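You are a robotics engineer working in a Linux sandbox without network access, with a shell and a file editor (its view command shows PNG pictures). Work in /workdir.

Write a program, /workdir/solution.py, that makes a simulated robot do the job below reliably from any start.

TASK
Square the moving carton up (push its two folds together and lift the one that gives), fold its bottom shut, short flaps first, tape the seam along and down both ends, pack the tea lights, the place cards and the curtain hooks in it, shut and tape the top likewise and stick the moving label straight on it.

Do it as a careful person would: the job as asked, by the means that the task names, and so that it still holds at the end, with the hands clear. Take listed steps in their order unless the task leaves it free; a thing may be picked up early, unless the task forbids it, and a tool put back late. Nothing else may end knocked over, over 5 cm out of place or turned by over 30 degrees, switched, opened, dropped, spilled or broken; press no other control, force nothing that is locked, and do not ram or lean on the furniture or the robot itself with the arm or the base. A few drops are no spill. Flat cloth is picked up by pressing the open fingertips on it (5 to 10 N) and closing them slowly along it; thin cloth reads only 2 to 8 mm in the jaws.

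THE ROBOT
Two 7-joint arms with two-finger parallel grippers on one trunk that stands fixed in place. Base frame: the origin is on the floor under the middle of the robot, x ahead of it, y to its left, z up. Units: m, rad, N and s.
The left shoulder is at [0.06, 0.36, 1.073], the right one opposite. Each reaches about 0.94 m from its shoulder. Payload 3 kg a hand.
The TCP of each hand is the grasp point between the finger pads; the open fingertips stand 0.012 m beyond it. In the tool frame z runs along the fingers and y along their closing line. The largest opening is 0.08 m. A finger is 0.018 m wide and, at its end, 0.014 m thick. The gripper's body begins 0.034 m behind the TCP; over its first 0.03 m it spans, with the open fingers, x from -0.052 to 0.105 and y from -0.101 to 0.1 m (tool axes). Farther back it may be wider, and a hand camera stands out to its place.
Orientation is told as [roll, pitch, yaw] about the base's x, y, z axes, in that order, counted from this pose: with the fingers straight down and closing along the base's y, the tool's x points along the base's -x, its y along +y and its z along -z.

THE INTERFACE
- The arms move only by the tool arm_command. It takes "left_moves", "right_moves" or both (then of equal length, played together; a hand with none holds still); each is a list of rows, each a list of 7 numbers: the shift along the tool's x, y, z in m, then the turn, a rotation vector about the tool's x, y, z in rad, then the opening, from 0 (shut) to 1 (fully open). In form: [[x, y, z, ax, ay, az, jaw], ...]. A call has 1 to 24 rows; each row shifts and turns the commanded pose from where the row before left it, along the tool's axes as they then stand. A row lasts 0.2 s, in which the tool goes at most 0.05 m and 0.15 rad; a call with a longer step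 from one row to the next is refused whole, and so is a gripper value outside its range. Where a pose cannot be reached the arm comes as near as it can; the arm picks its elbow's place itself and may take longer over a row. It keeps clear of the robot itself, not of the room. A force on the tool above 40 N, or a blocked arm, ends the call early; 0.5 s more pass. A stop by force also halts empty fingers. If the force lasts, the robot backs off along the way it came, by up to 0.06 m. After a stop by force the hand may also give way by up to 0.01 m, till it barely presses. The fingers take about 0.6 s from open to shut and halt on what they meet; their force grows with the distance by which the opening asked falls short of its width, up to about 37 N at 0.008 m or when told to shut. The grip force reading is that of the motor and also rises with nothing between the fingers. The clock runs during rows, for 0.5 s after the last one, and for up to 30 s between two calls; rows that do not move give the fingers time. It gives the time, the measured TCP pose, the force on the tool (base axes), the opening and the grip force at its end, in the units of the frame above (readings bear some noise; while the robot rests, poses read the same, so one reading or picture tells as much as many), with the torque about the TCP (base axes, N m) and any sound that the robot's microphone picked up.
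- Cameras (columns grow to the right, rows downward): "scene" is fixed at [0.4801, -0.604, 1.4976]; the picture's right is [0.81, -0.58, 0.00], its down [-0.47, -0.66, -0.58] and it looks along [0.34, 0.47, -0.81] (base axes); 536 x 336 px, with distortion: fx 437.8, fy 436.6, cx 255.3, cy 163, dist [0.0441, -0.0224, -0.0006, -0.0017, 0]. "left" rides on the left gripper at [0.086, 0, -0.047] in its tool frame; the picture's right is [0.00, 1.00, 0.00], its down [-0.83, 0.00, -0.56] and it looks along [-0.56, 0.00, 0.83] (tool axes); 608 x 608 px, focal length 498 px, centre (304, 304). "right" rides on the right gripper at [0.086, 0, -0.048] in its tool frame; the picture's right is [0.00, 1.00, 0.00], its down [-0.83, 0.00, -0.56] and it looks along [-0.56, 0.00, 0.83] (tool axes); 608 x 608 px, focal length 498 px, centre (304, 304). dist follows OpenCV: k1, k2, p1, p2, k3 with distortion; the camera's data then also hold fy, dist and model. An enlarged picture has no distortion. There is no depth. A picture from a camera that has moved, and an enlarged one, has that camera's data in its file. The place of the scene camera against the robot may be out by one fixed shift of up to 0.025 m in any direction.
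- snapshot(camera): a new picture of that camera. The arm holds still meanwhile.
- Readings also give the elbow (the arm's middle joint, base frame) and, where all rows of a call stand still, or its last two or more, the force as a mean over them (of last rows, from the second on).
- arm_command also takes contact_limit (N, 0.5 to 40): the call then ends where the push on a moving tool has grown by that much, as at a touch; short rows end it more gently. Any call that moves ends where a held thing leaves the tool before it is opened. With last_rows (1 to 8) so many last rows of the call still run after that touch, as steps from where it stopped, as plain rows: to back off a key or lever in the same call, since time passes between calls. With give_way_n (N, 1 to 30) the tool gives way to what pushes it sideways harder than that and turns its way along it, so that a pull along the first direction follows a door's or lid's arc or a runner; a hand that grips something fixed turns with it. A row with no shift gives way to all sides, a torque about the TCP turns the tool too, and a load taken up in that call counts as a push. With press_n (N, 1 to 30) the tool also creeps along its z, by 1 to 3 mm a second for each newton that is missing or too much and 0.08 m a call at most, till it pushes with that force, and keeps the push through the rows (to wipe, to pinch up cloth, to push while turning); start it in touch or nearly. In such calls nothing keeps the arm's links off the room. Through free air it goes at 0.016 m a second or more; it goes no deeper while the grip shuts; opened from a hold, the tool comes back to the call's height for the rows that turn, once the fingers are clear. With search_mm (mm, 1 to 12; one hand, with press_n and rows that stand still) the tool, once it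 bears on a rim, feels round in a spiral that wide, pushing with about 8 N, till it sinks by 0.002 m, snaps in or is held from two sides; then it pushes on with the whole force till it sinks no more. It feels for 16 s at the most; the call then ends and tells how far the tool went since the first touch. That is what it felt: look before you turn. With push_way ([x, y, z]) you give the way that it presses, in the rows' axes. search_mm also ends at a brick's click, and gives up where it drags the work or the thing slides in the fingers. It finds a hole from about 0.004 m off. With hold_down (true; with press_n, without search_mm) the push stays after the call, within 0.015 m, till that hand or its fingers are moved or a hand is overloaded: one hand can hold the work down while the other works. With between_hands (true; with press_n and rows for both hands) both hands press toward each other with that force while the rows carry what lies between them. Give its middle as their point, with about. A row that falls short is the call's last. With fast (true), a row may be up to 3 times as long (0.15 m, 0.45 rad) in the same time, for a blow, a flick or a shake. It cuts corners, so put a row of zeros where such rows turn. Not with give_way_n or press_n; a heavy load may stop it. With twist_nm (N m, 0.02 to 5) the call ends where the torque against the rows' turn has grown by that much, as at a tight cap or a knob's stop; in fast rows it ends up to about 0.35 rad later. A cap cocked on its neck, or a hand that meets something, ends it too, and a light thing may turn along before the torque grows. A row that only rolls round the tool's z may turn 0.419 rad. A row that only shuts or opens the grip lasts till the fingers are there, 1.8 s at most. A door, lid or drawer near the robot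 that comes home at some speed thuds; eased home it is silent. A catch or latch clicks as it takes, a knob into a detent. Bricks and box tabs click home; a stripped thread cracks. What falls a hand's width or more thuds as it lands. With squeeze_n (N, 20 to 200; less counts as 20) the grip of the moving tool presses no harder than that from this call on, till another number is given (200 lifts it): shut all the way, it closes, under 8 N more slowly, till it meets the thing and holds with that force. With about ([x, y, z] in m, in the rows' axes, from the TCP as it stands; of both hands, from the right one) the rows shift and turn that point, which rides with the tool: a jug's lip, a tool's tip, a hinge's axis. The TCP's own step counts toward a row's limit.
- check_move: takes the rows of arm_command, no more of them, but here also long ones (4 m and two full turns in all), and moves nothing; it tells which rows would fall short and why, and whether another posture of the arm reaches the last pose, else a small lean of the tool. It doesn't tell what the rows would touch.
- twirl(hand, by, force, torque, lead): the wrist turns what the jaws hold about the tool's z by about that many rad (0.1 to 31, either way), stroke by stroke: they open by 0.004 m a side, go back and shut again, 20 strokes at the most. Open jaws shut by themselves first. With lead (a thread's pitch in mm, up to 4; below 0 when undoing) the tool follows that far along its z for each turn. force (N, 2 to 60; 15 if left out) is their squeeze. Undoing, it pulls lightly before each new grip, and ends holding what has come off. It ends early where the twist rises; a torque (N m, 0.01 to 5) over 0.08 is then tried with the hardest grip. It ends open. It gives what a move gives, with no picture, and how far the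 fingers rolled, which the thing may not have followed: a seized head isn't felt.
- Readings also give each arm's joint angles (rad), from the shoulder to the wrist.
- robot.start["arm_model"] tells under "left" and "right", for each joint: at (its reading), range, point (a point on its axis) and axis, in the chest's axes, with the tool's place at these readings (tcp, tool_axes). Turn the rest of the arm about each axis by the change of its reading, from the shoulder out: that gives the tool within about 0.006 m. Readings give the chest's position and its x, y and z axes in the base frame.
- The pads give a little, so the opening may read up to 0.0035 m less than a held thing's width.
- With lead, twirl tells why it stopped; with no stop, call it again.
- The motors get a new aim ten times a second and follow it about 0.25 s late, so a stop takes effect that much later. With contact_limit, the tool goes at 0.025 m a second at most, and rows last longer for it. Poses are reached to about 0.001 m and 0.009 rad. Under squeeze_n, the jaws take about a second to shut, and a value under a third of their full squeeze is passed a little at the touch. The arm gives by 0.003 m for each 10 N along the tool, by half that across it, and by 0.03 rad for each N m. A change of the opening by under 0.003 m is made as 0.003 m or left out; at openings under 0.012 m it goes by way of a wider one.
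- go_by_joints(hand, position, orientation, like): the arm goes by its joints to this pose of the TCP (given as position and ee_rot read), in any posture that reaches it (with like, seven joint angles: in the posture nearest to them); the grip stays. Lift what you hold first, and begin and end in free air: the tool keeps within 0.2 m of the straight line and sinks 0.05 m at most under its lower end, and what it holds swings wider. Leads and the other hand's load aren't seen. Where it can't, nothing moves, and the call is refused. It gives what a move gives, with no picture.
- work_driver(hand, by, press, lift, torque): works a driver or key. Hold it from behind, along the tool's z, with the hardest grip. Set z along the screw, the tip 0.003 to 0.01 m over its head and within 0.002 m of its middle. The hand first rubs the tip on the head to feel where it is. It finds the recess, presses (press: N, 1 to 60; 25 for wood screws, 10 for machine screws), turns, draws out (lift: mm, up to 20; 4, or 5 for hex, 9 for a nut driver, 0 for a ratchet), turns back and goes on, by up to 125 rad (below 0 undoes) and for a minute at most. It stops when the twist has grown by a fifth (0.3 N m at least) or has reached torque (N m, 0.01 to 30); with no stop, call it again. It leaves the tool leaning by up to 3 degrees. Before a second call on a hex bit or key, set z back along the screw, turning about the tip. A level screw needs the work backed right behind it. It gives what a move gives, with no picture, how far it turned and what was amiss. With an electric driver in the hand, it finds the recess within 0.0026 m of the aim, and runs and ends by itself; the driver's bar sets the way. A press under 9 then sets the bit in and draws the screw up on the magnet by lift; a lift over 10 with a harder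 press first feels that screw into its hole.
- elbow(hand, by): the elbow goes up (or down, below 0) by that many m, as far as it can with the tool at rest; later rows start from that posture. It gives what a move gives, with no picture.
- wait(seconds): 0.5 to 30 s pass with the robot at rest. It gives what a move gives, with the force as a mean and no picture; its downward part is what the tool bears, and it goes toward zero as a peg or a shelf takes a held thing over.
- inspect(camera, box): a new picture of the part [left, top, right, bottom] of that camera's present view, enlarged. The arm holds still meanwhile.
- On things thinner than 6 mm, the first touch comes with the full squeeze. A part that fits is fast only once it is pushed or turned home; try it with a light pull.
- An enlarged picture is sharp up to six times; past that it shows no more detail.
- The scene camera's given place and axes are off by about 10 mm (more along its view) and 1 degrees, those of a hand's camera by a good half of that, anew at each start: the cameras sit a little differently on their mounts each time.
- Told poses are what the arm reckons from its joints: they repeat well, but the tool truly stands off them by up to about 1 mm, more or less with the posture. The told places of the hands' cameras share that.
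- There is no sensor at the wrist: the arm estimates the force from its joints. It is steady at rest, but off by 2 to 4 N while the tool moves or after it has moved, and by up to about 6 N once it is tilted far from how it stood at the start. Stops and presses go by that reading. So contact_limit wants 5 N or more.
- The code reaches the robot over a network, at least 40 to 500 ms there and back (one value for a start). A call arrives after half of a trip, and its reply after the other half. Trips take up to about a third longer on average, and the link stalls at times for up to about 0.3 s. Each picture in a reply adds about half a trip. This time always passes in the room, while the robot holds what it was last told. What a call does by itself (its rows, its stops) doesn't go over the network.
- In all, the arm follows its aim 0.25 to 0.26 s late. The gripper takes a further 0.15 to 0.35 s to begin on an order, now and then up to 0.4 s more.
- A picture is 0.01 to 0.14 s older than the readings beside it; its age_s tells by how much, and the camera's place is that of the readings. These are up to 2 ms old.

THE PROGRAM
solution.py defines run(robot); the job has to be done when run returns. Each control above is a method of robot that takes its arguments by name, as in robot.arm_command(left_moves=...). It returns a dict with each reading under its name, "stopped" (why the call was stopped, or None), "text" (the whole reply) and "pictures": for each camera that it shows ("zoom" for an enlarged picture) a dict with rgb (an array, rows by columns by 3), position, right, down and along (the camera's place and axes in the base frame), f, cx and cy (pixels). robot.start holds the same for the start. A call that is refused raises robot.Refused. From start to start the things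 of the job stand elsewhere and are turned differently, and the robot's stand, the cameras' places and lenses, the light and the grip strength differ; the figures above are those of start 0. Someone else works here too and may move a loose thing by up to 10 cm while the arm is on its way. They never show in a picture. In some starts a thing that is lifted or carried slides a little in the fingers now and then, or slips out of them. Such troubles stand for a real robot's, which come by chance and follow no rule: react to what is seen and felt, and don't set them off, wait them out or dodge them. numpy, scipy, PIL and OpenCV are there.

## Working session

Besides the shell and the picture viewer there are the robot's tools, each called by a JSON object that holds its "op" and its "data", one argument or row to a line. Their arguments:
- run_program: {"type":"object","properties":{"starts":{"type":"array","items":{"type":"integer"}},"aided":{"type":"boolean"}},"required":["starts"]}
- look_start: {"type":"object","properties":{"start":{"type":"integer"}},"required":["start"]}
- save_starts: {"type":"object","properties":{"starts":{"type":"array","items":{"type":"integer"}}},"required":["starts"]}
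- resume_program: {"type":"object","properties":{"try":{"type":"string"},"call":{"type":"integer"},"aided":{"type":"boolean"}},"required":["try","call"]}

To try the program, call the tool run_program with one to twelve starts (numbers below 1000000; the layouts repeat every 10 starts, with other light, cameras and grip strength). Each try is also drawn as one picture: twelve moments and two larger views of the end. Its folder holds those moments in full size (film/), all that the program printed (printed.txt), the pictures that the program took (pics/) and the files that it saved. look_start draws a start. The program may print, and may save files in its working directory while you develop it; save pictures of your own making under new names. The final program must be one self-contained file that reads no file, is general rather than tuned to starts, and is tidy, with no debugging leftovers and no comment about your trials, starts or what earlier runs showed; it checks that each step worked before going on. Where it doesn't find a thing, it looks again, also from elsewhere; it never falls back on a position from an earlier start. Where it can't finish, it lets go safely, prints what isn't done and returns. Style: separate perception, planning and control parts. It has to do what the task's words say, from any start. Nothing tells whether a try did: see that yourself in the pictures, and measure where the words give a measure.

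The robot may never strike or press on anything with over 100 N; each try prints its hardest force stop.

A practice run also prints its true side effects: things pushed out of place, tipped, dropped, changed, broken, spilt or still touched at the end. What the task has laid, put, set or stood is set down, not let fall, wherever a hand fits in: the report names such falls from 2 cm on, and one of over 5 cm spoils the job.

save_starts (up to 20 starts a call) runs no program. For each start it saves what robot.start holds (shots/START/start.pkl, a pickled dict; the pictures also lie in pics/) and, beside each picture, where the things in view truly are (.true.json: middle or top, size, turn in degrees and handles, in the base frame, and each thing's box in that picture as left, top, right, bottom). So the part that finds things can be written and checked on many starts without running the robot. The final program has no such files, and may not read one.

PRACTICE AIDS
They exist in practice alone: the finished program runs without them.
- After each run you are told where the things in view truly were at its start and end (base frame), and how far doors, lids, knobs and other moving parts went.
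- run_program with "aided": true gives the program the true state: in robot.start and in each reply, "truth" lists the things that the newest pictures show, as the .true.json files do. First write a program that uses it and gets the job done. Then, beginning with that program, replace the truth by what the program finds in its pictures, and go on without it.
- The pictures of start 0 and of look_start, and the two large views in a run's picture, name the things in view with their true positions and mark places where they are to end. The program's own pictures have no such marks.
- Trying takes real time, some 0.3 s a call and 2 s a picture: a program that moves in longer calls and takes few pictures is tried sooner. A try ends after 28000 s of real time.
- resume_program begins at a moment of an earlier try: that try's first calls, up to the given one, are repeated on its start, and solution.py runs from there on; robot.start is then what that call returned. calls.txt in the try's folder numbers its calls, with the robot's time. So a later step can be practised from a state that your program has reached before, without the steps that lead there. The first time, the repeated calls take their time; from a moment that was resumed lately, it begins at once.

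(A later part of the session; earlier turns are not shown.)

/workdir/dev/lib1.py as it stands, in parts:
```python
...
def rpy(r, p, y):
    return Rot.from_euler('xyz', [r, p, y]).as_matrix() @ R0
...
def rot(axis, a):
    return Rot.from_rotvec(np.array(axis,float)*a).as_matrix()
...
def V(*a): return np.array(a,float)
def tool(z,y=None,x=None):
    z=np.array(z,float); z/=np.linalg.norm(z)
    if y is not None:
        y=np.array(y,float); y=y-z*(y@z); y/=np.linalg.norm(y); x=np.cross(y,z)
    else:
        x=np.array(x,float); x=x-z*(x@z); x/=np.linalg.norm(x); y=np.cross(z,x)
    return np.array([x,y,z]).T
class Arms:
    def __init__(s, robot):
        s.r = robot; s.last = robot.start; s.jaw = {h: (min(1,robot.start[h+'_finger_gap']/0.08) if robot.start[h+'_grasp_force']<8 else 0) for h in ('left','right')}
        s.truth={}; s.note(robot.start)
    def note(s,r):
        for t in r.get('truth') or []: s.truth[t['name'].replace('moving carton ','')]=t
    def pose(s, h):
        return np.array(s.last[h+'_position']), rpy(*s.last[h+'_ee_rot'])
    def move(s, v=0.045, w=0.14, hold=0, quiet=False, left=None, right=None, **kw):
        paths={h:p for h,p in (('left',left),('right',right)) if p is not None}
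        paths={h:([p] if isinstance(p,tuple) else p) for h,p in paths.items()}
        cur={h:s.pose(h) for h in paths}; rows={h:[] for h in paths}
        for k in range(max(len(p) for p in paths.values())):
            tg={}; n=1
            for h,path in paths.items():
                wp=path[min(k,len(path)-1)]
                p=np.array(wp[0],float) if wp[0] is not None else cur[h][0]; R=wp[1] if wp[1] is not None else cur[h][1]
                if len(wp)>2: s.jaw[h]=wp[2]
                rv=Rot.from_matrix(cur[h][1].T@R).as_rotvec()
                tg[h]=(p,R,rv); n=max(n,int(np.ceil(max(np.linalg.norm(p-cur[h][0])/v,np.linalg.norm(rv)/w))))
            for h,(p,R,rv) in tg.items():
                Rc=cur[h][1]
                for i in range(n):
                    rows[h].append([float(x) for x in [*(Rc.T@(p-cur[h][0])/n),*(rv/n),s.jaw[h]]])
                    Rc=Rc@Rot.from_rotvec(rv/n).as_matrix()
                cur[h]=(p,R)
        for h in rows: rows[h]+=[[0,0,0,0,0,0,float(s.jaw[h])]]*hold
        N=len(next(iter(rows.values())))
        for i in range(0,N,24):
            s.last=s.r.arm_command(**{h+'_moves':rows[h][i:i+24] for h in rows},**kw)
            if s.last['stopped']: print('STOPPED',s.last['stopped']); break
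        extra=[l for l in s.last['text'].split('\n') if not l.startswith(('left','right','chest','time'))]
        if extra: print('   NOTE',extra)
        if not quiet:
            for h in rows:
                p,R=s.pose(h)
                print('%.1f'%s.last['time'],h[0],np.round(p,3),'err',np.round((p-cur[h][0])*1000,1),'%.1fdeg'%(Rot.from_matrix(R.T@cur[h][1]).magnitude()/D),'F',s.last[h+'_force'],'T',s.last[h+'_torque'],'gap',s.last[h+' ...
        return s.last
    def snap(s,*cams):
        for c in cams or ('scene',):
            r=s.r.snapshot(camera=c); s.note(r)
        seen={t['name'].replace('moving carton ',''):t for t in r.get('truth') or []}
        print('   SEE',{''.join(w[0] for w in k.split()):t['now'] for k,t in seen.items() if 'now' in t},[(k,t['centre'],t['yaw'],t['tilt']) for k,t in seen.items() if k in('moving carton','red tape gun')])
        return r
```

View /workdir/v/a.png

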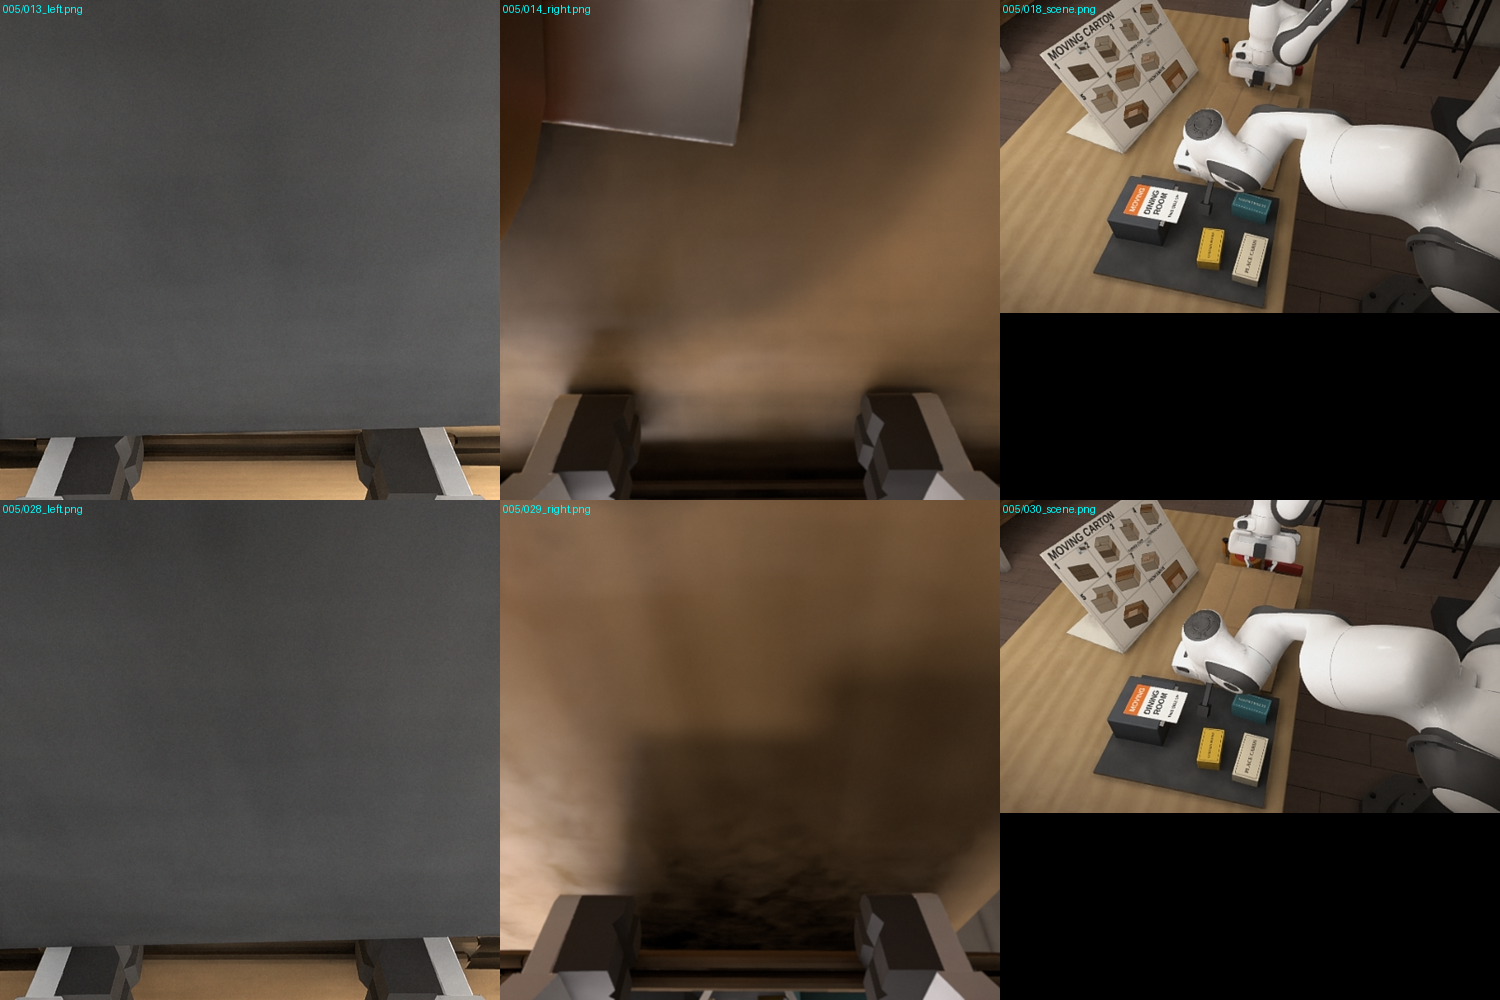

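```bash
cd /workdir; python3 - <<'EOF'
s=open('dev/lib1.py').read()
s=s.replace("s.truth={}; s.note(robot.start)","s.truth={}; s.note(robot.start); s.cmd={h:s.pose(h) for h in ('left','right')}")
s=s.replace("quiet=False, left=None","quiet=False, keep=False, left=None")
s=s.replace("cur={h:s.pose(h) for h in paths}","cur={h:(s.cmd[h] if keep else s.pose(h)) for h in paths}")
s=s.replace("        extra=[l for","        for h in rows: s.cmd[h]=s.pose(h) if s.last['stopped'] else cur[h]\n        extra=[l for")
s=s.replace("print('STOPPED',s.last['stopped']); break","break")
s=s.replace("print('   NOTE',extra)","print('   NOTE',[e[:110] for e in extra])")
open('dev/lib1.py','w').write(s)
EOF
cat > dev/e1.py <<'EOF'
def run(robot):
    A=Arms(robot); c=A.truth['moving carton']; yaw=(c['yaw']+90)*D
    Q=rot(Z,yaw); o=V(*c['centre'][:2],0.74)
    P=lambda x,y,z: o+Q@V(x,y,z)
    RL=tool(Q@V(0.0,0.0,-1),x=Q@Y); RR=tool(Q@V(0,0.0,-1),x=-Q@Y)
    A.move(left=(P(0,0.13,0.15),RL,0.6),right=(P(0,-0.29,0.15),RR,0.6),quiet=True)
    A.move(left=(P(0,0.122,0.03),RL),right=(P(0,-0.288,0.03),RR),quiet=True)
    A.move(right=(P(0,-0.288,0.013),RR),left=(P(0,0.122,0.013),RL),v=0.01)
    for y in [-0.279,-0.276,-0.273,-0.270,-0.267,-0.264]:
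        A.move(right=(P(0,y,0.013),RR),v=0.005,keep=True)
        A.snap('right')
        if A.last['stopped']: break
    print(A.last['text'])
EOF
cat dev/lib1.py dev/e1.py > solution.py
```

```text
(no output)
```

{"op": "run_program", "data": {
  "starts": [10],
  "aided": true
}}

```text
start 10: the program ran to its end; ended at 11 s after 15 calls; force stops 0; side effects: moving carton is still touched; moving carton right is still touched; moving carton back is still touched; moving carton left is still touched; picture: runs/006_start10/film.png
truly, at the start (base frame, m): moving carton middle [0.738, -0.127, 0.742], turned -94.0 degrees; tea lights middle [0.657, 0.07, 0.77], turned -7.0 degrees; moving carton inside top [0.693, -0.124, 0.823], turned -94.0 degrees; place cards middle [0.636, 0.19, 0.764], turned -93.0 degrees; curtain hooks middle [0.721, 0.186, 0.766], turned -84.0 degrees; moving label middle [0.851, 0.138, 0.824], turned -89.0 degrees; moving carton back bottom flap middle [0.637, -0.281, 0.751], turned to 0.0 degrees (shut 90.0, open 0.0); moving carton back wall middle [0.728, -0.286, 0.751], turned to 178.0 degrees (shut 90.0, open 0.0); moving carton front bottom flap middle [0.647, -0.121, 0.742], turned to 0.0 degrees (shut 90.0, open 0.0); black felt board middle [0.771, 0.147, 0.744], turned -89.0 degrees; moving carton back top flap middle [0.819, -0.292, 0.751], turned to 0.0 degrees (shut 90.0, open 0.0); moving carton left bottom flap middle [0.652, -0.091, 0.748], turned to 0.0 degrees (shut 90.0, open 0.0); moving carton left wall middle [0.74, -0.097, 0.748], turned to 2.0 degrees (shut 90.0, open 0.0); red tape gun middle [0.749, -0.506, 0.769], turned -11.0 degrees; moving carton front top flap middle [0.829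, -0.132, 0.742], turned to 0.0 degrees (shut 90.0, open 0.0); moving carton left top flap middle [0.827, -0.102, 0.748], turned to 0.0 degrees (shut 90.0, open 0.0)
truly, at the end (base frame, m): moving carton middle [0.74, -0.119, 0.742], turned -94.0 degrees; tea lights middle [0.657, 0.07, 0.77], turned -7.0 degrees; place cards middle [0.636, 0.19, 0.764], turned -93.0 degrees; curtain hooks middle [0.721, 0.186, 0.766], turned -84.0 degrees; moving label middle [0.851, 0.138, 0.824], turned -89.0 degrees; moving carton left wall middle [0.742, -0.088, 0.748], turned to 2.0 degrees (shut 90.0, open 0.0); moving carton right wall middle [0.727, -0.308, 0.745], turned to 2.0 degrees (shut 90.0, open 0.0); moving carton back wall middle [0.729, -0.278, 0.751], turned to 178.0 degrees (shut 90.0, open 0.0); moving carton right bottom flap middle [0.639, -0.302, 0.745], turned to -0.0 degrees (shut 90.0, open 0.0); moving carton left bottom flap middle [0.655, -0.082, 0.748], turned to 0.0 degrees (shut 90.0, open 0.0); red tape gun middle [0.749, -0.506, 0.769], turned -11.0 degrees; moving carton left top flap middle [0.829, -0.095, 0.748], turned to 0.0 degrees (shut 90.0, open 0.0); moving carton right top flap middle [0.814, -0.314, 0.745], turned to -0.0 degrees (shut 90.0, open 0.0); black felt board middle [0.771, 0.147, 0.744], turned -89.0 degrees; moving carton back bottom flap middle [0.638, -0.272, 0.751], turned to 0.0 degrees (shut 90.0, open 0.0); moving carton front bottom flap middle [0.649, -0.112, 0.742], turned to 0.0 degrees (shut 90.0, open 0.0)
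truly, parts that move: moving carton back bottom flap turns from 90 (shut) to 0 (open) degrees: 0 at the start, 0 to 0 on the way, 0 at the end; moving carton back wall turns from 90 (shut) to 0 (open) degrees: 178 at the start, 178 to 178 on the way, 178 at the end; moving carton front bottom flap turns from 90 (shut) to 0 (open) degrees: 0 at the start, 0 to 0 on the way, 0 at the end; moving carton back top flap turns from 90 (shut) to 0 (open) degrees: 0 at the start, 0 to 0 on the way, 0 at the end; moving carton left bottom flap turns from 90 (shut) to 0 (open) degrees: 0 at the start, 0 to 0 on the way, 0 at the end; moving carton left wall turns from 90 (shut) to 0 (open) degrees: 2 at the start, 2 to 2 on the way, 2 at the end; moving carton front top flap turns from 90 (shut) to 0 (open) degrees: 0 at the start, 0 to 0 on the way, 0 at the end; moving carton left top flap turns from 90 (shut) to 0 (open) degrees: 0 at the start, 0 to 0 on the way, 0 at the end
-0.127, 0.742], -94.0, 0), ('red tape gun', [0.749, -0.506, 0.769], -11.0, 0)]
7.4 r [ 0.719 -0.402  0.753] err [ 0.3 -0.1  0.2] 0.3deg F [-0.5, -0.3, 0.5] T [0.04, -0.03, 0.15] gap 0.048
   SEE {'rw': 2.0, 'lw': 2.0, 'bw': 178.0, 'rbf': -0.0, 'ltf': 0.0, 'lbf': 0.0, 'rtf': -0.0, 'bbf': 0.0, 'ftf': 0.0} [('moving carton', [0.739, -0.124, 0.742], -94.0, 0), ('red tape gun', [0.749, -0.506, 0.769], -11.0, 0)]
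8.3 r [ 0.719 -0.4    0.753] err [ 0.1 -1.   0.2] 0.4deg F [-1.5, -3.1, 0.7] T [0.02, -0.2, 0.17] gap 0.048
   SEE {'lw': 2.0, 'rw': 2.0, 'bw': 178.0, 'rbf': -0.0, 'lbf': 0.0, 'ltf': 0.0, 'rtf': -0.0, 'bbf': 0.0, 'fbf': 0.0} [('moving carton', [0.739, -0.122, 0.742], -94.0, 0), ('red tape gun', [0.749, -0.506, 0.769], -11.0, 0)]
9.4 r [ 0.719 -0.399  0.753] err [ 0.  -2.4  0. ] 0.2deg F [-1.5, -6.2, 2.1] T [0.05, -0.02, 0.1] gap 0.048
   SEE {'lw': 2.0, 'rw': 2.0, 'bw': 178.0, 'rbf': -0.0, 'lbf': 0.0, 'ltf': 0.0, 'rtf': -0.0, 'bbf': 0.0, 'fbf': 0.0} [('moving carton', [0.74, -0.121, 0.742], -94.0, 0), ('red tape gun', [0.749, -0.506, 0.769], -11.0, 0)]
10.3 r [ 0.719 -0.398  0.753] err [-0.5 -4.7  0.2] 0.2deg F [-1.0, -8.0, 0.1] T [-0.03, -0.08, 0.14] gap 0.048
   SEE {'lw': 2.0, 'rw': 2.0, 'bw': 178.0, 'rbf': -0.0, 'lbf': 0.0, 'ltf': 0.0, 'rtf': -0.0, 'bbf': 0.0, 'fbf': 0.0} [('moving carton', [0.74, -0.12, 0.742], -94.0, 0), ('red tape gun', [0.749, -0.506, 0.769], -11.0, 0)]
11.2 r [ 0.719 -0.396  0.754] err [-0.3 -6.   0.5] 0.3deg F [-0.3, -12.0, 0.7] T [-0.01, -0.13, 0.08] gap 0.048
   SEE {'lw': 2.0, 'rw': 2.0, 'bw': 178.0, 'rbf': -0.0, 'lbf': 0.0, 'ltf': 0.0, 'rtf': -0.0, 'bbf': 0.0} [('moving carton', [0.74, -0.119, 0.742], -94.0, 0), ('red tape gun', [0.749, -0.506, 0.769], -11.0, 0)]
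time: 11.2
left_position: [0.7484, -0.0003, 0.753]
left_ee_rot: [-0.002, 0.003, -1.641]
left_force: [-1.7, 10.3, 3.3]
left_torque: [0.25, -0.3, -0.22]
left_finger_gap: 0.048
left_grasp_force: 0.3
left_joint angles: [0.36, 1.229, 0.227, 0.942, -0.258, 0.998, -1.061]
left_elbow: [0.358, 0.229, 1.1029]
right_position: [0.7193, -0.3964, 0.7535]
right_ee_rot: [-0.002, 0.0, 1.497]
right_force: [-0.3, -12.0, 0.7]
right_torque: [-0.01, -0.13, 0.08]
right_finger_gap: 0.048
right_grasp_force: 0.1
right_joint angles: [-0.134, 0.817, 0.082, 1.724, -0.108, 0.602, -1.487]
right_elbow: [0.3449, -0.3918, 1.229]
right joints allow a turn about the tool's z of: [4.189, -2.618]
chest position: [0.0001, -0.0001, 1.0732]
chest axes: [[1.0, 0.0, 0.0], [0.0, 1.0, 0.0], [0.0, 0.0, 1.0]]
```

```bash
cd /workdir; cat > dev/e1.py <<'EOF'
def run(robot):
    A=Arms(robot); Q=rot(Z,-4*D)
    for k in range(8):
        A.move(right=(A.cmd['right'][0]+Q@Y*0.003,None),left=(A.cmd['left'][0]-Q@Y*0.003*(k<3),None),v=0.005,keep=True)
        if k%2 or A.last['stopped']: A.snap('right')
        if A.last['stopped']: break
EOF
cat dev/lib1.py dev/e1.py > solution.py
```

```text
(no output)
```

{"op": "resume_program", "data": {
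  "try": "runs/006_start10",
  "call": 15,
  "aided": true
}}

```text
start 10: the program ran to its end; ended at 18 s after 12 calls; force stops 1, the hardest at 42 N; side effects: carton board is still touched; moving carton is still touched; moving carton right is still touched; moving carton back is still touched; moving carton left is still touched; picture: runs/007_start10/film.png
truly, at the start (base frame, m): moving carton middle [0.738, -0.127, 0.742], turned -94.0 degrees; tea lights middle [0.657, 0.07, 0.77], turned -7.0 degrees; moving carton inside top [0.693, -0.124, 0.823], turned -94.0 degrees; place cards middle [0.636, 0.19, 0.764], turned -93.0 degrees; curtain hooks middle [0.721, 0.186, 0.766], turned -84.0 degrees; moving label middle [0.851, 0.138, 0.824], turned -89.0 degrees; moving carton back bottom flap middle [0.637, -0.281, 0.751], turned to 0.0 degrees (shut 90.0, open 0.0); moving carton back wall middle [0.728, -0.286, 0.751], turned to 178.0 degrees (shut 90.0, open 0.0); moving carton front bottom flap middle [0.647, -0.121, 0.742], turned to 0.0 degrees (shut 90.0, open 0.0); black felt board middle [0.771, 0.147, 0.744], turned -89.0 degrees; moving carton back top flap middle [0.819, -0.292, 0.751], turned to 0.0 degrees (shut 90.0, open 0.0); moving carton left bottom flap middle [0.652, -0.091, 0.748], turned to 0.0 degrees (shut 90.0, open 0.0); moving carton left wall middle [0.74, -0.097, 0.748], turned to 2.0 degrees (shut 90.0, open 0.0); red tape gun middle [0.749, -0.506, 0.769], turned -11.0 degrees; moving carton front top flap middle [0.829, -0.132, 0.742], turned to 0.0 degrees (shut 90.0, open 0.0); moving carton left top flap middle [0.827, -0.102, 0.748], turned to 0.0 degrees (shut 90.0, open 0.0)
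truly, at the end (base frame, m): moving carton middle [0.742, -0.114, 0.742], turned -94.0 degrees; tea lights middle [0.657, 0.07, 0.77], turned -7.0 degrees; place cards middle [0.636, 0.19, 0.764], turned -93.0 degrees; curtain hooks middle [0.721, 0.186, 0.766], turned -84.0 degrees; moving label middle [0.851, 0.138, 0.824], turned -89.0 degrees; moving carton left wall middle [0.744, -0.084, 0.748], turned to 2.0 degrees (shut 90.0, open 0.0); moving carton right wall middle [0.727, -0.304, 0.745], turned to 2.0 degrees (shut 90.0, open 0.0); moving carton back wall middle [0.73, -0.273, 0.751], turned to 178.0 degrees (shut 90.0, open 0.0); moving carton left top flap middle [0.831, -0.091, 0.748], turned to 0.0 degrees (shut 90.0, open 0.0); moving carton right bottom flap middle [0.64, -0.297, 0.745], turned to -0.0 degrees (shut 90.0, open 0.0); moving carton right top flap middle [0.815, -0.31, 0.745], turned to -0.0 degrees (shut 90.0, open 0.0); moving carton left bottom flap middle [0.657, -0.077, 0.748], turned to 0.0 degrees (shut 90.0, open 0.0); red tape gun middle [0.749, -0.506, 0.769], turned -11.0 degrees; black felt board middle [0.771, 0.147, 0.744], turned -89.0 degrees; moving carton front top flap middle [0.833, -0.121, 0.742], turned to 0.0 degrees (shut 90.0, open 0.0); moving carton back bottom flap middle [0.639, -0.267, 0.751], turned to 0.0 degrees (shut 90.0, open 0.0)
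truly, parts that move: moving carton back bottom flap turns from 90 (shut) to 0 (open) degrees: 0 at the start, 0 to 0 on the way, 0 at the end; moving carton back wall turns from 90 (shut) to 0 (open) degrees: 178 at the start, 178 to 178 on the way, 178 at the end; moving carton front bottom flap turns from 90 (shut) to 0 (open) degrees: 0 at the start, 0 to 0 on the way, 0 at the end; moving carton back top flap turns from 90 (shut) to 0 (open) degrees: 0 at the start, 0 to 0 on the way, 0 at the end; moving carton left bottom flap turns from 90 (shut) to 0 (open) degrees: 0 at the start, 0 to 0 on the way, 0 at the end; moving carton left wall turns from 90 (shut) to 0 (open) degrees: 2 at the start, 2 to 2 on the way, 2 at the end; moving carton front top flap turns from 90 (shut) to 0 (open) degrees: 0 at the start, 0 to 0 on the way, 0 at the end; moving carton left top flap turns from 90 (shut) to 0 (open) degrees: 0 at the start, 0 to 0 on the way, 0 at the end
deg F [-1.0, 20.7, 3.5] T [0.29, -0.32, -0.43] gap 0.0478
12.9 r [ 0.719 -0.396  0.753] err [-0.5 -5.8  0.1] 0.3deg F [-0.8, -20.7, 0.9] T [-0.05, -0.13, 0.1] gap 0.048
   SEE {'lw': 2.0, 'rw': 2.0, 'bw': 178.0, 'rbf': -0.0, 'lbf': 0.0, 'ltf': 0.0, 'rtf': -0.0, 'bbf': 0.0} [('moving carton', [0.741, -0.118, 0.742], -94.0, 0), ('red tape gun', [0.749, -0.506, 0.769], -11.0, 0)]
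13.8 l [ 0.75  -0.001  0.753] err [2.8 8.6 0.1] 0.6deg F [-2.0, 26.5, 2.5] T [0.32, -0.38, -0.5] gap 0.0477
13.8 r [ 0.72  -0.396  0.753] err [-0.2 -9.   0.1] 0.5deg F [-0.9, -25.6, 1.4] T [-0.14, 0.03, 0.17] gap 0.048
14.6 l [0.751 0.    0.753] err [ 3.5  9.6 -0.2] 0.7deg F [-1.3, 28.3, 2.2] T [0.33, -0.43, -0.46] gap 0.048
14.6 r [ 0.72  -0.396  0.754] err [ -0.1 -11.1   0.3] 0.6deg F [-0.7, -29.4, 0.9] T [-0.16, 0.0, 0.21] gap 0.048
   SEE {'lw': 2.0, 'rw': 2.0, 'bw': 178.0, 'rbf': -0.0, 'ltf': 0.0, 'lbf': 0.0, 'rtf': -0.0, 'bbf': 0.0} [('moving carton', [0.742, -0.118, 0.742], -94.0, 0), ('red tape gun', [0.749, -0.506, 0.769], -11.0, 0)]
15.6 l [0.752 0.002 0.753] err [ 4.  11.2 -0.4] 0.8deg F [-0.5, 30.3, 3.9] T [0.45, -0.4, -0.44] gap 0.048
15.6 r [ 0.72  -0.394  0.754] err [ -0.3 -12.4   0.5] 0.6deg F [-0.9, -32.4, 0.5] T [-0.22, 0.08, 0.35] gap 0.048
16.4 l [0.752 0.003 0.752] err [ 4.3 12.4 -0.6] 0.9deg F [-0.1, 33.3, 2.9] T [0.46, -0.4, -0.48] gap 0.048
16.4 r [ 0.72  -0.392  0.754] err [ -1.1 -13.7   0.3] 0.6deg F [-0.3, -36.0, 0.7] T [-0.16, 0.08, 0.36] gap 0.048
   SEE {'lw': 2.0, 'rw': 2.0, 'bw': 178.0, 'ltf': 0.0, 'rbf': -0.0, 'lbf': 0.0, 'rtf': -0.0, 'ftf': 0.0} [('moving carton', [0.742, -0.114, 0.742], -94.0, 0), ('red tape gun', [0.749, -0.506, 0.769], -11.0, 0)]
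17.3 l [0.752 0.004 0.753] err [ 4.7 13.6 -0.5] 1.0deg F [1.0, 34.5, 3.1] T [0.5, -0.31, -0.45] gap 0.048
17.3 r [ 0.72  -0.392  0.753] err [ -0.9 -16.    0.1] 0.7deg F [-0.2, -39.0, 1.5] T [-0.14, 0.09, 0.34] gap 0.048
   NOTE ['stops so far: 1, the hardest at 42 N', 'stopped in row 1 (right hand): the force on the tool passed its limit at 42 N (the readings are from after the']
18.2 l [0.752 0.004 0.753] err [ 4.7 13.5  0.2] 1.2deg F [-2.6, 1.2, -0.2] T [0.16, -0.22, -0.06] gap 0.0482
18.2 r [ 0.72  -0.392  0.754] err [ -1.2 -19.3   0.3] 0.9deg F [2.3, -1.8, -0.4] T [-0.1, 0.08, 0.07] gap 0.0482
   SEE {'lw': 2.0, 'rw': 2.0, 'bw': 178.0, 'ltf': 0.0, 'rbf': -0.0, 'rtf': -0.0, 'lbf': 0.0, 'ftf': 0.0} [('moving carton', [0.742, -0.114, 0.742], -94.0, 0), ('red tape gun', [0.749, -0.506, 0.769], -11.0, 0)]
```

```bash
cd /workdir; cat > dev/e1.py <<'EOF'
def run(robot):
    A=Arms(robot); c=A.truth['moving carton']; yaw=(c['yaw']+90)*D
    Q=rot(Z,yaw); o=V(*c['centre'][:2],0.74)
    P=lambda x,y,z: o+Q@V(x,y,z)
    RL=tool(Q@V(0.0,-0.25,-1),x=Q@Y); RR=tool(Q@V(0,-0.25,-1),x=-Q@Y)
    A.move(left=(P(0,0.13,0.15),RL,0.6),right=(P(0,-0.29,0.15),RR,0.6),quiet=True)
    A.move(left=(P(0,0.124,0.03),RL),right=(P(0,-0.284,0.03),RR),quiet=True)
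    A.move(right=(P(0,-0.284,0.016),RR),left=(P(0,0.124,0.0145),RL),v=0.01,quiet=True)
    A.move(right=(P(0,-0.267,0.016),RR),left=(P(0,0.112,0.0145),RL),v=0.003,keep=True)
    for z in [0.02,0.026,0.04,0.06,0.08]:
        A.move(right=(P(0,-0.267,z),RR),v=0.003,keep=True)
        A.snap('right')
        if A.last['stopped']: break
    A.snap('scene')
EOF
cat dev/lib1.py dev/e1.py > solution.py
```

```text
(no output)
```

{"op": "run_program", "data": {
  "starts": [10],
  "aided": true
}}

```text
start 10: the program ran to its end; ended at 16 s after 15 calls; force stops 0; side effects: moving carton back is still touched; moving carton left is still touched; picture: runs/008_start10/film.png
truly, at the start (base frame, m): moving carton middle [0.738, -0.127, 0.742], turned -94.0 degrees; tea lights middle [0.657, 0.07, 0.77], turned -7.0 degrees; moving carton inside top [0.693, -0.124, 0.823], turned -94.0 degrees; place cards middle [0.636, 0.19, 0.764], turned -93.0 degrees; curtain hooks middle [0.721, 0.186, 0.766], turned -84.0 degrees; moving label middle [0.851, 0.138, 0.824], turned -89.0 degrees; moving carton back bottom flap middle [0.637, -0.281, 0.751], turned to 0.0 degrees (shut 90.0, open 0.0); moving carton back wall middle [0.728, -0.286, 0.751], turned to 178.0 degrees (shut 90.0, open 0.0); moving carton front bottom flap middle [0.647, -0.121, 0.742], turned to 0.0 degrees (shut 90.0, open 0.0); black felt board middle [0.771, 0.147, 0.744], turned -89.0 degrees; moving carton back top flap middle [0.819, -0.292, 0.751], turned to 0.0 degrees (shut 90.0, open 0.0); moving carton left bottom flap middle [0.652, -0.091, 0.748], turned to 0.0 degrees (shut 90.0, open 0.0); moving carton left wall middle [0.74, -0.097, 0.748], turned to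 2.0 degrees (shut 90.0, open 0.0); red tape gun middle [0.749, -0.506, 0.769], turned -11.0 degrees; moving carton front top flap middle [0.829, -0.132, 0.742], turned to 0.0 degrees (shut 90.0, open 0.0); moving carton left top flap middle [0.827, -0.102, 0.748], turned to 0.0 degrees (shut 90.0, open 0.0)
truly, at the end (base frame, m): moving carton middle [0.74, -0.128, 0.76], turned -94.0 degrees; tea lights middle [0.657, 0.07, 0.77], turned -7.0 degrees; place cards middle [0.636, 0.19, 0.764], turned -93.0 degrees; curtain hooks middle [0.721, 0.186, 0.766], turned -84.0 degrees; moving label middle [0.851, 0.138, 0.824], turned -89.0 degrees; moving carton right wall middle [0.726, -0.315, 0.795], turned to 2.0 degrees (shut 90.0, open 0.0); moving carton left wall middle [0.742, -0.098, 0.762], turned to 2.0 degrees (shut 90.0, open 0.0); moving carton back wall middle [0.728, -0.284, 0.797], turned to 178.0 degrees (shut 90.0, open 0.0); moving carton left bottom flap middle [0.655, -0.091, 0.762], turned to 0.0 degrees (shut 90.0, open 0.0); moving carton right bottom flap middle [0.638, -0.308, 0.795], turned to -0.0 degrees (shut 90.0, open 0.0); moving carton right top flap middle [0.813, -0.321, 0.795], turned to -0.0 degrees (shut 90.0, open 0.0); moving carton left top flap middle [0.829, -0.104, 0.762], turned to 0.0 degrees (shut 90.0, open 0.0); red tape gun middle [0.749, -0.506, 0.769], turned -11.0 degrees; moving carton back bottom flap middle [0.637, -0.277, 0.797], turned to 0.0 degrees (shut 90.0, open 0.0); moving carton back top flap middle [0.819, -0.291, 0.797], turned to 0.0 degrees (shut 90.0, open 0.0); moving carton front bottom flap middle [0.649, -0.121, 0.76], turned to 0.0 degrees (shut 90.0, open 0.0)
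truly, parts that move: moving carton back bottom flap turns from 90 (shut) to 0 (open) degrees: 0 at the start, 0 to 0 on the way, 0 at the end; moving carton back wall turns from 90 (shut) to 0 (open) degrees: 178 at the start, 178 to 178 on the way, 178 at the end; moving carton front bottom flap turns from 90 (shut) to 0 (open) degrees: 0 at the start, 0 to 0 on the way, 0 at the end; moving carton back top flap turns from 90 (shut) to 0 (open) degrees: 0 at the start, 0 to 0 on the way, 0 at the end; moving carton left bottom flap turns from 90 (shut) to 0 (open) degrees: 0 at the start, 0 to 0 on the way, 0 at the end; moving carton left wall turns from 90 (shut) to 0 (open) degrees: 2 at the start, 2 to 2 on the way, 2 at the end; moving carton front top flap turns from 90 (shut) to 0 (open) degrees: 0 at the start, 0 to 0 on the way, 0 at the end; moving carton left top flap turns from 90 (shut) to 0 (open) degrees: 0 at the start, 0 to 0 on the way, 0 at the end
7.3 l [ 0.749 -0.006  0.754] err [ 3.4  9.  -0.1] 0.6deg F [-1.0, 17.5, 0.5] T [0.03, -0.13, -0.23] gap 0.048
7.3 r [ 0.719 -0.403  0.757] err [-0.4 -9.6  0.7] 0.7deg F [-1.1, -16.4, 2.2] T [-0.07, -0.11, 0.0] gap 0.048
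8.3 r [ 0.719 -0.403  0.76 ] err [-0.7 -9.9 -0.2] 0.6deg F [-0.7, -14.7, -0.7] T [-0.17, -0.09, 0.01] gap 0.048
   SEE {'rw': 2.0, 'lw': 2.0, 'bw': 178.0, 'rbf': -0.0, 'rtf': -0.0, 'lbf': 0.0, 'ltf': 0.0, 'bbf': 0.0, 'btf': 0.0} [('moving carton', [0.741, -0.126, 0.743], -94.0, 0), ('red tape gun', [0.749, -0.506, 0.769], -11.0, 0)]
9.7 r [ 0.719 -0.403  0.766] err [-0.8 -9.7  0.5] 0.6deg F [0.5, -13.8, -2.1] T [-0.23, 0.04, -0.18] gap 0.048
   SEE {'rw': 2.0, 'lw': 2.0, 'bw': 178.0, 'rbf': -0.0, 'rtf': -0.0, 'lbf': 0.0, 'ltf': 0.0, 'bbf': 0.0, 'btf': 0.0} [('moving carton', [0.74, -0.127, 0.745], -94.0, 1), ('red tape gun', [0.749, -0.506, 0.769], -11.0, 0)]
11.4 r [ 0.719 -0.402  0.78 ] err [-0.8 -9.  -0.1] 0.6deg F [-0.1, -13.6, 0.4] T [-0.09, 0.07, -0.14] gap 0.048
   SEE {'rw': 2.0, 'lw': 2.0, 'bw': 178.0, 'rbf': -0.0, 'rtf': -0.0, 'lbf': 0.0, 'ltf': 0.0, 'bbf': 0.0, 'btf': 0.0} [('moving carton', [0.74, -0.127, 0.748], -94.0, 3), ('red tape gun', [0.749, -0.506, 0.769], -11.0, 0)]
13.5 r [ 0.719 -0.401  0.8  ] err [-0.3 -7.9  0.5] 0.4deg F [-0.3, -12.7, -0.8] T [-0.12, -0.1, -0.04] gap 0.048
   SEE {'rw': 2.0, 'lw': 2.0, 'bw': 178.0, 'rbf': -0.0, 'lbf': 0.0, 'rtf': -0.0, 'ltf': 0.0, 'bbf': 0.0, 'btf': 0.0} [('moving carton', [0.74, -0.127, 0.754], -94.0, 7), ('red tape gun', [0.749, -0.506, 0.769], -11.0, 0)]
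15.7 r [ 0.719 -0.4    0.821] err [-0.4 -6.2  0.8] 0.4deg F [-0.3, -10.0, -0.9] T [-0.22, -0.04, 0.02] gap 0.048
   SEE {'rw': 2.0, 'lw': 2.0, 'bw': 178.0, 'lbf': 0.0, 'rbf': -0.0, 'rtf': -0.0, 'ltf': 0.0, 'bbf': 0.0, 'btf': 0.0} [('moving carton', [0.74, -0.128, 0.76], -94.0, 10), ('red tape gun', [0.749, -0.506, 0.769], -11.0, 0)]
   SEE {'rw': 2.0, 'lw': 2.0, 'bw': 178.0, 'lbf': 0.0, 'rbf': -0.0, 'rtf': -0.0, 'ltf': 0.0, 'bbf': 0.0, 'btf': 0.0, 'fbf': 0.0} [('moving carton', [0.74, -0.128, 0.76], -94.0, 10), ('red tape gun', [0.749, -0.506, 0.769], -11.0, 0)]
```

```bash
cd /workdir; cat > dev/e1.py <<'EOF'
def run(robot):
    A=Arms(robot); c=A.truth['moving carton']; yaw=(c['yaw']+90)*D
    Q=rot(Z,yaw); o=V(*c['centre'][:2],0.74)
    P=lambda x,y,z: o+Q@V(x,y,z)
    RL=tool(Q@V(0.0,-np.tan(9*D),-1),x=Q@Y); RR=tool(Q@V(0,np.tan(15*D),-1),x=-Q@Y)
    A.move(left=(P(0,0.13,0.15),RL,0.6),right=(P(0,-0.29,0.15),RR,0.6),quiet=True)
    A.move(left=(P(0,0.124,0.03),RL),right=(P(0,-0.287,0.03),RR),quiet=True)
    for zl,zr in [(0.014,0.018),(0.0135,0.0165),(0.013,0.015),(0.0135,0.0195)]:
        print('---',zl,zr)
        A.move(right=(P(0,-0.287,zr),RR),left=(P(0,0.124,zl),RL),v=0.01,quiet=True)
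        A.move(right=(P(0,-0.265,zr),RR),left=(P(-0.003,0.104,zl),RL),v=0.003,keep=True)
        A.move(right=(P(0,-0.265,zr+0.02),RR),v=0.002,keep=True)
        if abs(A.last['right_force'][1])<15: break
        A.move(right=(P(0,-0.265,zr),RR),v=0.005,keep=True,quiet=True)
        A.move(right=(P(0,-0.287,zr),RR),left=(P(0,0.124,zl),RL),v=0.005,keep=True,quiet=True)
    A.snap('right','scene')
EOF
cat dev/lib1.py dev/e1.py > solution.py
```

```text
(no output)
```

{"op": "run_program", "data": {
  "starts": [10],
  "aided": true
}}

```text
start 10: the program ran to its end; ended at 42 s after 24 calls; force stops 0; side effects: tape gun is still touched; picture: runs/009_start10/film.png
truly, at the start (base frame, m): moving carton middle [0.738, -0.127, 0.742], turned -94.0 degrees; tea lights middle [0.657, 0.07, 0.77], turned -7.0 degrees; moving carton inside top [0.693, -0.124, 0.823], turned -94.0 degrees; place cards middle [0.636, 0.19, 0.764], turned -93.0 degrees; curtain hooks middle [0.721, 0.186, 0.766], turned -84.0 degrees; moving label middle [0.851, 0.138, 0.824], turned -89.0 degrees; moving carton back bottom flap middle [0.637, -0.281, 0.751], turned to 0.0 degrees (shut 90.0, open 0.0); moving carton back wall middle [0.728, -0.286, 0.751], turned to 178.0 degrees (shut 90.0, open 0.0); moving carton front bottom flap middle [0.647, -0.121, 0.742], turned to 0.0 degrees (shut 90.0, open 0.0); black felt board middle [0.771, 0.147, 0.744], turned -89.0 degrees; moving carton back top flap middle [0.819, -0.292, 0.751], turned to 0.0 degrees (shut 90.0, open 0.0); moving carton left bottom flap middle [0.652, -0.091, 0.748], turned to 0.0 degrees (shut 90.0, open 0.0); moving carton left wall middle [0.74, -0.097, 0.748], turned to 2.0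 degrees (shut 90.0, open 0.0); red tape gun middle [0.749, -0.506, 0.769], turned -11.0 degrees; moving carton front top flap middle [0.829, -0.132, 0.742], turned to 0.0 degrees (shut 90.0, open 0.0); moving carton left top flap middle [0.827, -0.102, 0.748], turned to 0.0 degrees (shut 90.0, open 0.0)
truly, at the end (base frame, m): moving carton middle [0.734, -0.128, 0.742], turned -94.0 degrees; tea lights middle [0.657, 0.07, 0.77], turned -7.0 degrees; place cards middle [0.636, 0.19, 0.764], turned -93.0 degrees; curtain hooks middle [0.721, 0.186, 0.766], turned -84.0 degrees; moving label middle [0.851, 0.138, 0.824], turned -89.0 degrees; moving carton left wall middle [0.736, -0.098, 0.748], turned to 2.0 degrees (shut 90.0, open 0.0); moving carton right wall middle [0.721, -0.318, 0.745], turned to 2.0 degrees (shut 90.0, open 0.0); red tape gun middle [0.755, -0.506, 0.769], turned -11.0 degrees; moving carton back wall middle [0.723, -0.288, 0.751], turned to 178.0 degrees (shut 90.0, open 0.0); moving carton left top flap middle [0.824, -0.104, 0.748], turned to 0.0 degrees (shut 90.0, open 0.0); moving carton right top flap middle [0.808, -0.324, 0.745], turned to -0.0 degrees (shut 90.0, open 0.0); moving carton left bottom flap middle [0.649, -0.092, 0.748], turned to 0.0 degrees (shut 90.0, open 0.0); moving carton right bottom flap middle [0.633, -0.311, 0.745], turned to -0.0 degrees (shut 90.0, open 0.0); black felt board middle [0.771, 0.147, 0.744], turned -89.0 degrees; moving carton back top flap middle [0.814, -0.294, 0.751], turned to 0.0 degrees (shut 90.0, open 0.0); moving carton front top flap middle [0.825, -0.135, 0.742], turned to 0.0 degrees (shut 90.0, open 0.0)
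truly, parts that move: moving carton back bottom flap turns from 90 (shut) to 0 (open) degrees: 0 at the start, 0 to 0 on the way, 0 at the end; moving carton back wall turns from 90 (shut) to 0 (open) degrees: 178 at the start, 169.6 to 178 on the way, 178 at the end; moving carton front bottom flap turns from 90 (shut) to 0 (open) degrees: 0 at the start, 0 to 0 on the way, 0 at the end; moving carton back top flap turns from 90 (shut) to 0 (open) degrees: 0 at the start, 0 to 0 on the way, 0 at the end; moving carton left bottom flap turns from 90 (shut) to 0 (open) degrees: 0 at the start, 0 to 0 on the way, 0 at the end; moving carton left wall turns from 90 (shut) to 0 (open) degrees: 2 at the start, 2 to 10.4 on the way, 2 at the end; moving carton front top flap turns from 90 (shut) to 0 (open) degrees: 0 at the start, 0 to 0 on the way, 0 at the end; moving carton left top flap turns from 90 (shut) to 0 (open) degrees: 0 at the start, 0 to 0 on the way, 0 at the end
--- 0.014 0.018
8.9 l [ 0.747 -0.009  0.753] err [ 4.4 14.2 -0.6] 1.0deg F [0.2, 28.6, 3.1] T [0.25, -0.43, 0.0] gap 0.048
8.9 r [ 0.72  -0.408  0.761] err [  0.2 -16.9   2.8] 1.2deg F [-2.2, -29.1, 4.3] T [-0.44, -0.02, 0.25] gap 0.048
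11.7 r [ 0.72  -0.406  0.782] err [  0.3 -14.5   3.9] 0.6deg F [-1.4, -25.5, 3.5] T [-0.25, -0.01, 0.2] gap 0.048
--- 0.0135 0.0165
18.0 l [ 0.747 -0.009  0.753] err [ 4.7 13.8 -0.2] 1.0deg F [0.3, 27.3, 4.4] T [0.07, -0.23, -0.27] gap 0.0478
18.0 r [ 0.719 -0.409  0.76 ] err [ -0.2 -17.5   3.8] 1.5deg F [0.7, -26.6, 7.7] T [-0.84, 0.33, 0.46] gap 0.048
20.8 r [ 0.718 -0.407  0.776] err [ -1.5 -15.9   0. ] 0.5deg F [-0.4, -23.7, 0.5] T [-0.01, 0.13, 0.45] gap 0.048
--- 0.013 0.015
26.9 l [ 0.747 -0.009  0.753] err [ 4.6 14.1  0.4] 1.0deg F [0.9, 26.7, 5.9] T [0.27, -0.02, -0.03] gap 0.0482
26.9 r [ 0.72  -0.408  0.76 ] err [  0.6 -17.1   5.3] 1.4deg F [-0.7, -27.0, 16.2] T [-1.71, 0.36, 0.42] gap 0.048
29.7 r [ 0.717 -0.407  0.771] err [ -2.4 -16.   -3.9] 1.5deg F [-1.7, -27.2, 0.9] T [-0.05, 0.06, 0.28] gap 0.048
--- 0.0135 0.0195
35.9 l [ 0.747 -0.009  0.754] err [ 5.  13.8  0. ] 0.8deg F [0.2, 26.1, 7.2] T [0.16, -0.09, -0.17] gap 0.0478
35.9 r [ 0.721 -0.409  0.762] err [  1.1 -17.6   2.7] 0.5deg F [2.2, -24.2, 17.3] T [-1.8, 0.36, 0.48] gap 0.048
38.7 r [ 0.717 -0.408  0.772] err [ -2.7 -16.6  -7.8] 2.9deg F [0.2, -22.2, 0.8] T [-0.29, -0.08, 0.23] gap 0.048
   SEE {'lw': 2.0, 'rw': 2.0, 'bw': 178.0, 'ltf': 0.0, 'rtf': -0.0, 'lbf': 0.0, 'rbf': -0.0, 'btf': 0.0, 'ftf': 0.0} [('moving carton', [0.734, -0.128, 0.742], -94.0, 0), ('red tape gun', [0.755, -0.506, 0.769], -11.0, 0)]
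```

```bash
cd /workdir; cat >> dev/lib1.py <<'EOF'
CAMR=np.array([[0,1,0],[-0.8265,0,-0.563],[-0.563,0,0.8265]]).T
def lookat(cam, tgt, up=(0,0,1)):
    cam=np.array(cam,float); d=np.array(tgt)-cam; d/=np.linalg.norm(d); up=np.array(up,float)
    dn=up-d*(up@d); dn/=np.linalg.norm(dn); rt=np.cross(dn,d)
    U,_,W=np.linalg.svd(np.array([rt,dn,d]).T@CAMR.T); R=U@W
    return cam-R@np.array([0.086,0,-0.047]), R
EOF
cat > dev/e1.py <<'EOF'
def run(robot):
    A=Arms(robot); c=A.truth['moving carton']; yaw=(c['yaw']+90)*D
    Q=rot(Z,yaw); o=V(*c['centre'][:2],0.74)
    P=lambda x,y,z: o+Q@V(x,y,z)
    A.move(left=(V(0.6,0.15,1.0),rpy(0,0,0),1),right=lookat([0.6,-0.25,1.06],[0.6,0.15,1.06]));A.snap('right')
    A.move(left=(V(0.6,0.15,1.0),rpy(0,0,-np.pi/2),1));A.snap('right')
    robot.inspect(camera='right',box=[204,150,404,350])
    A.move(left=(V(0.6,0.15,1.0),rpy(0,0,0),0));robot.inspect(camera='right',box=[154,150,404,400])
    RL=tool(Q@V(0.0,-np.tan(9*D),-1),x=Q@Y); RR=tool(Q@V(0,np.tan(12*D),-1),x=Q@Y)
    A.move(right=(V(0.6,-0.3,1.0),rpy(0,0,0)),quiet=True)
    A.move(left=(P(0,0.13,0.15),RL,0.6),right=(P(0,-0.29,0.15),RR,0.6),quiet=True)
    A.move(left=(P(0,0.124,0.03),RL),right=(P(0,-0.287,0.03),RR),quiet=True)
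    zl,zr=0.014,0.019
    A.move(right=(P(0,-0.287,zr),RR),left=(P(0,0.124,zl),RL),v=0.01,quiet=True)
    A.move(right=(P(0,-0.265,zr),RR),left=(P(-0.003,0.104,zl),RL),v=0.003,keep=True)
    for z in (0.01,0.03,0.06,0.085):
        A.move(right=(P(0,-0.265,zr+z),RR),v=0.003,keep=True)
        A.snap('right')
    A.snap('scene')
EOF
cat dev/lib1.py dev/e1.py > solution.py
```

```text
(no output)
```

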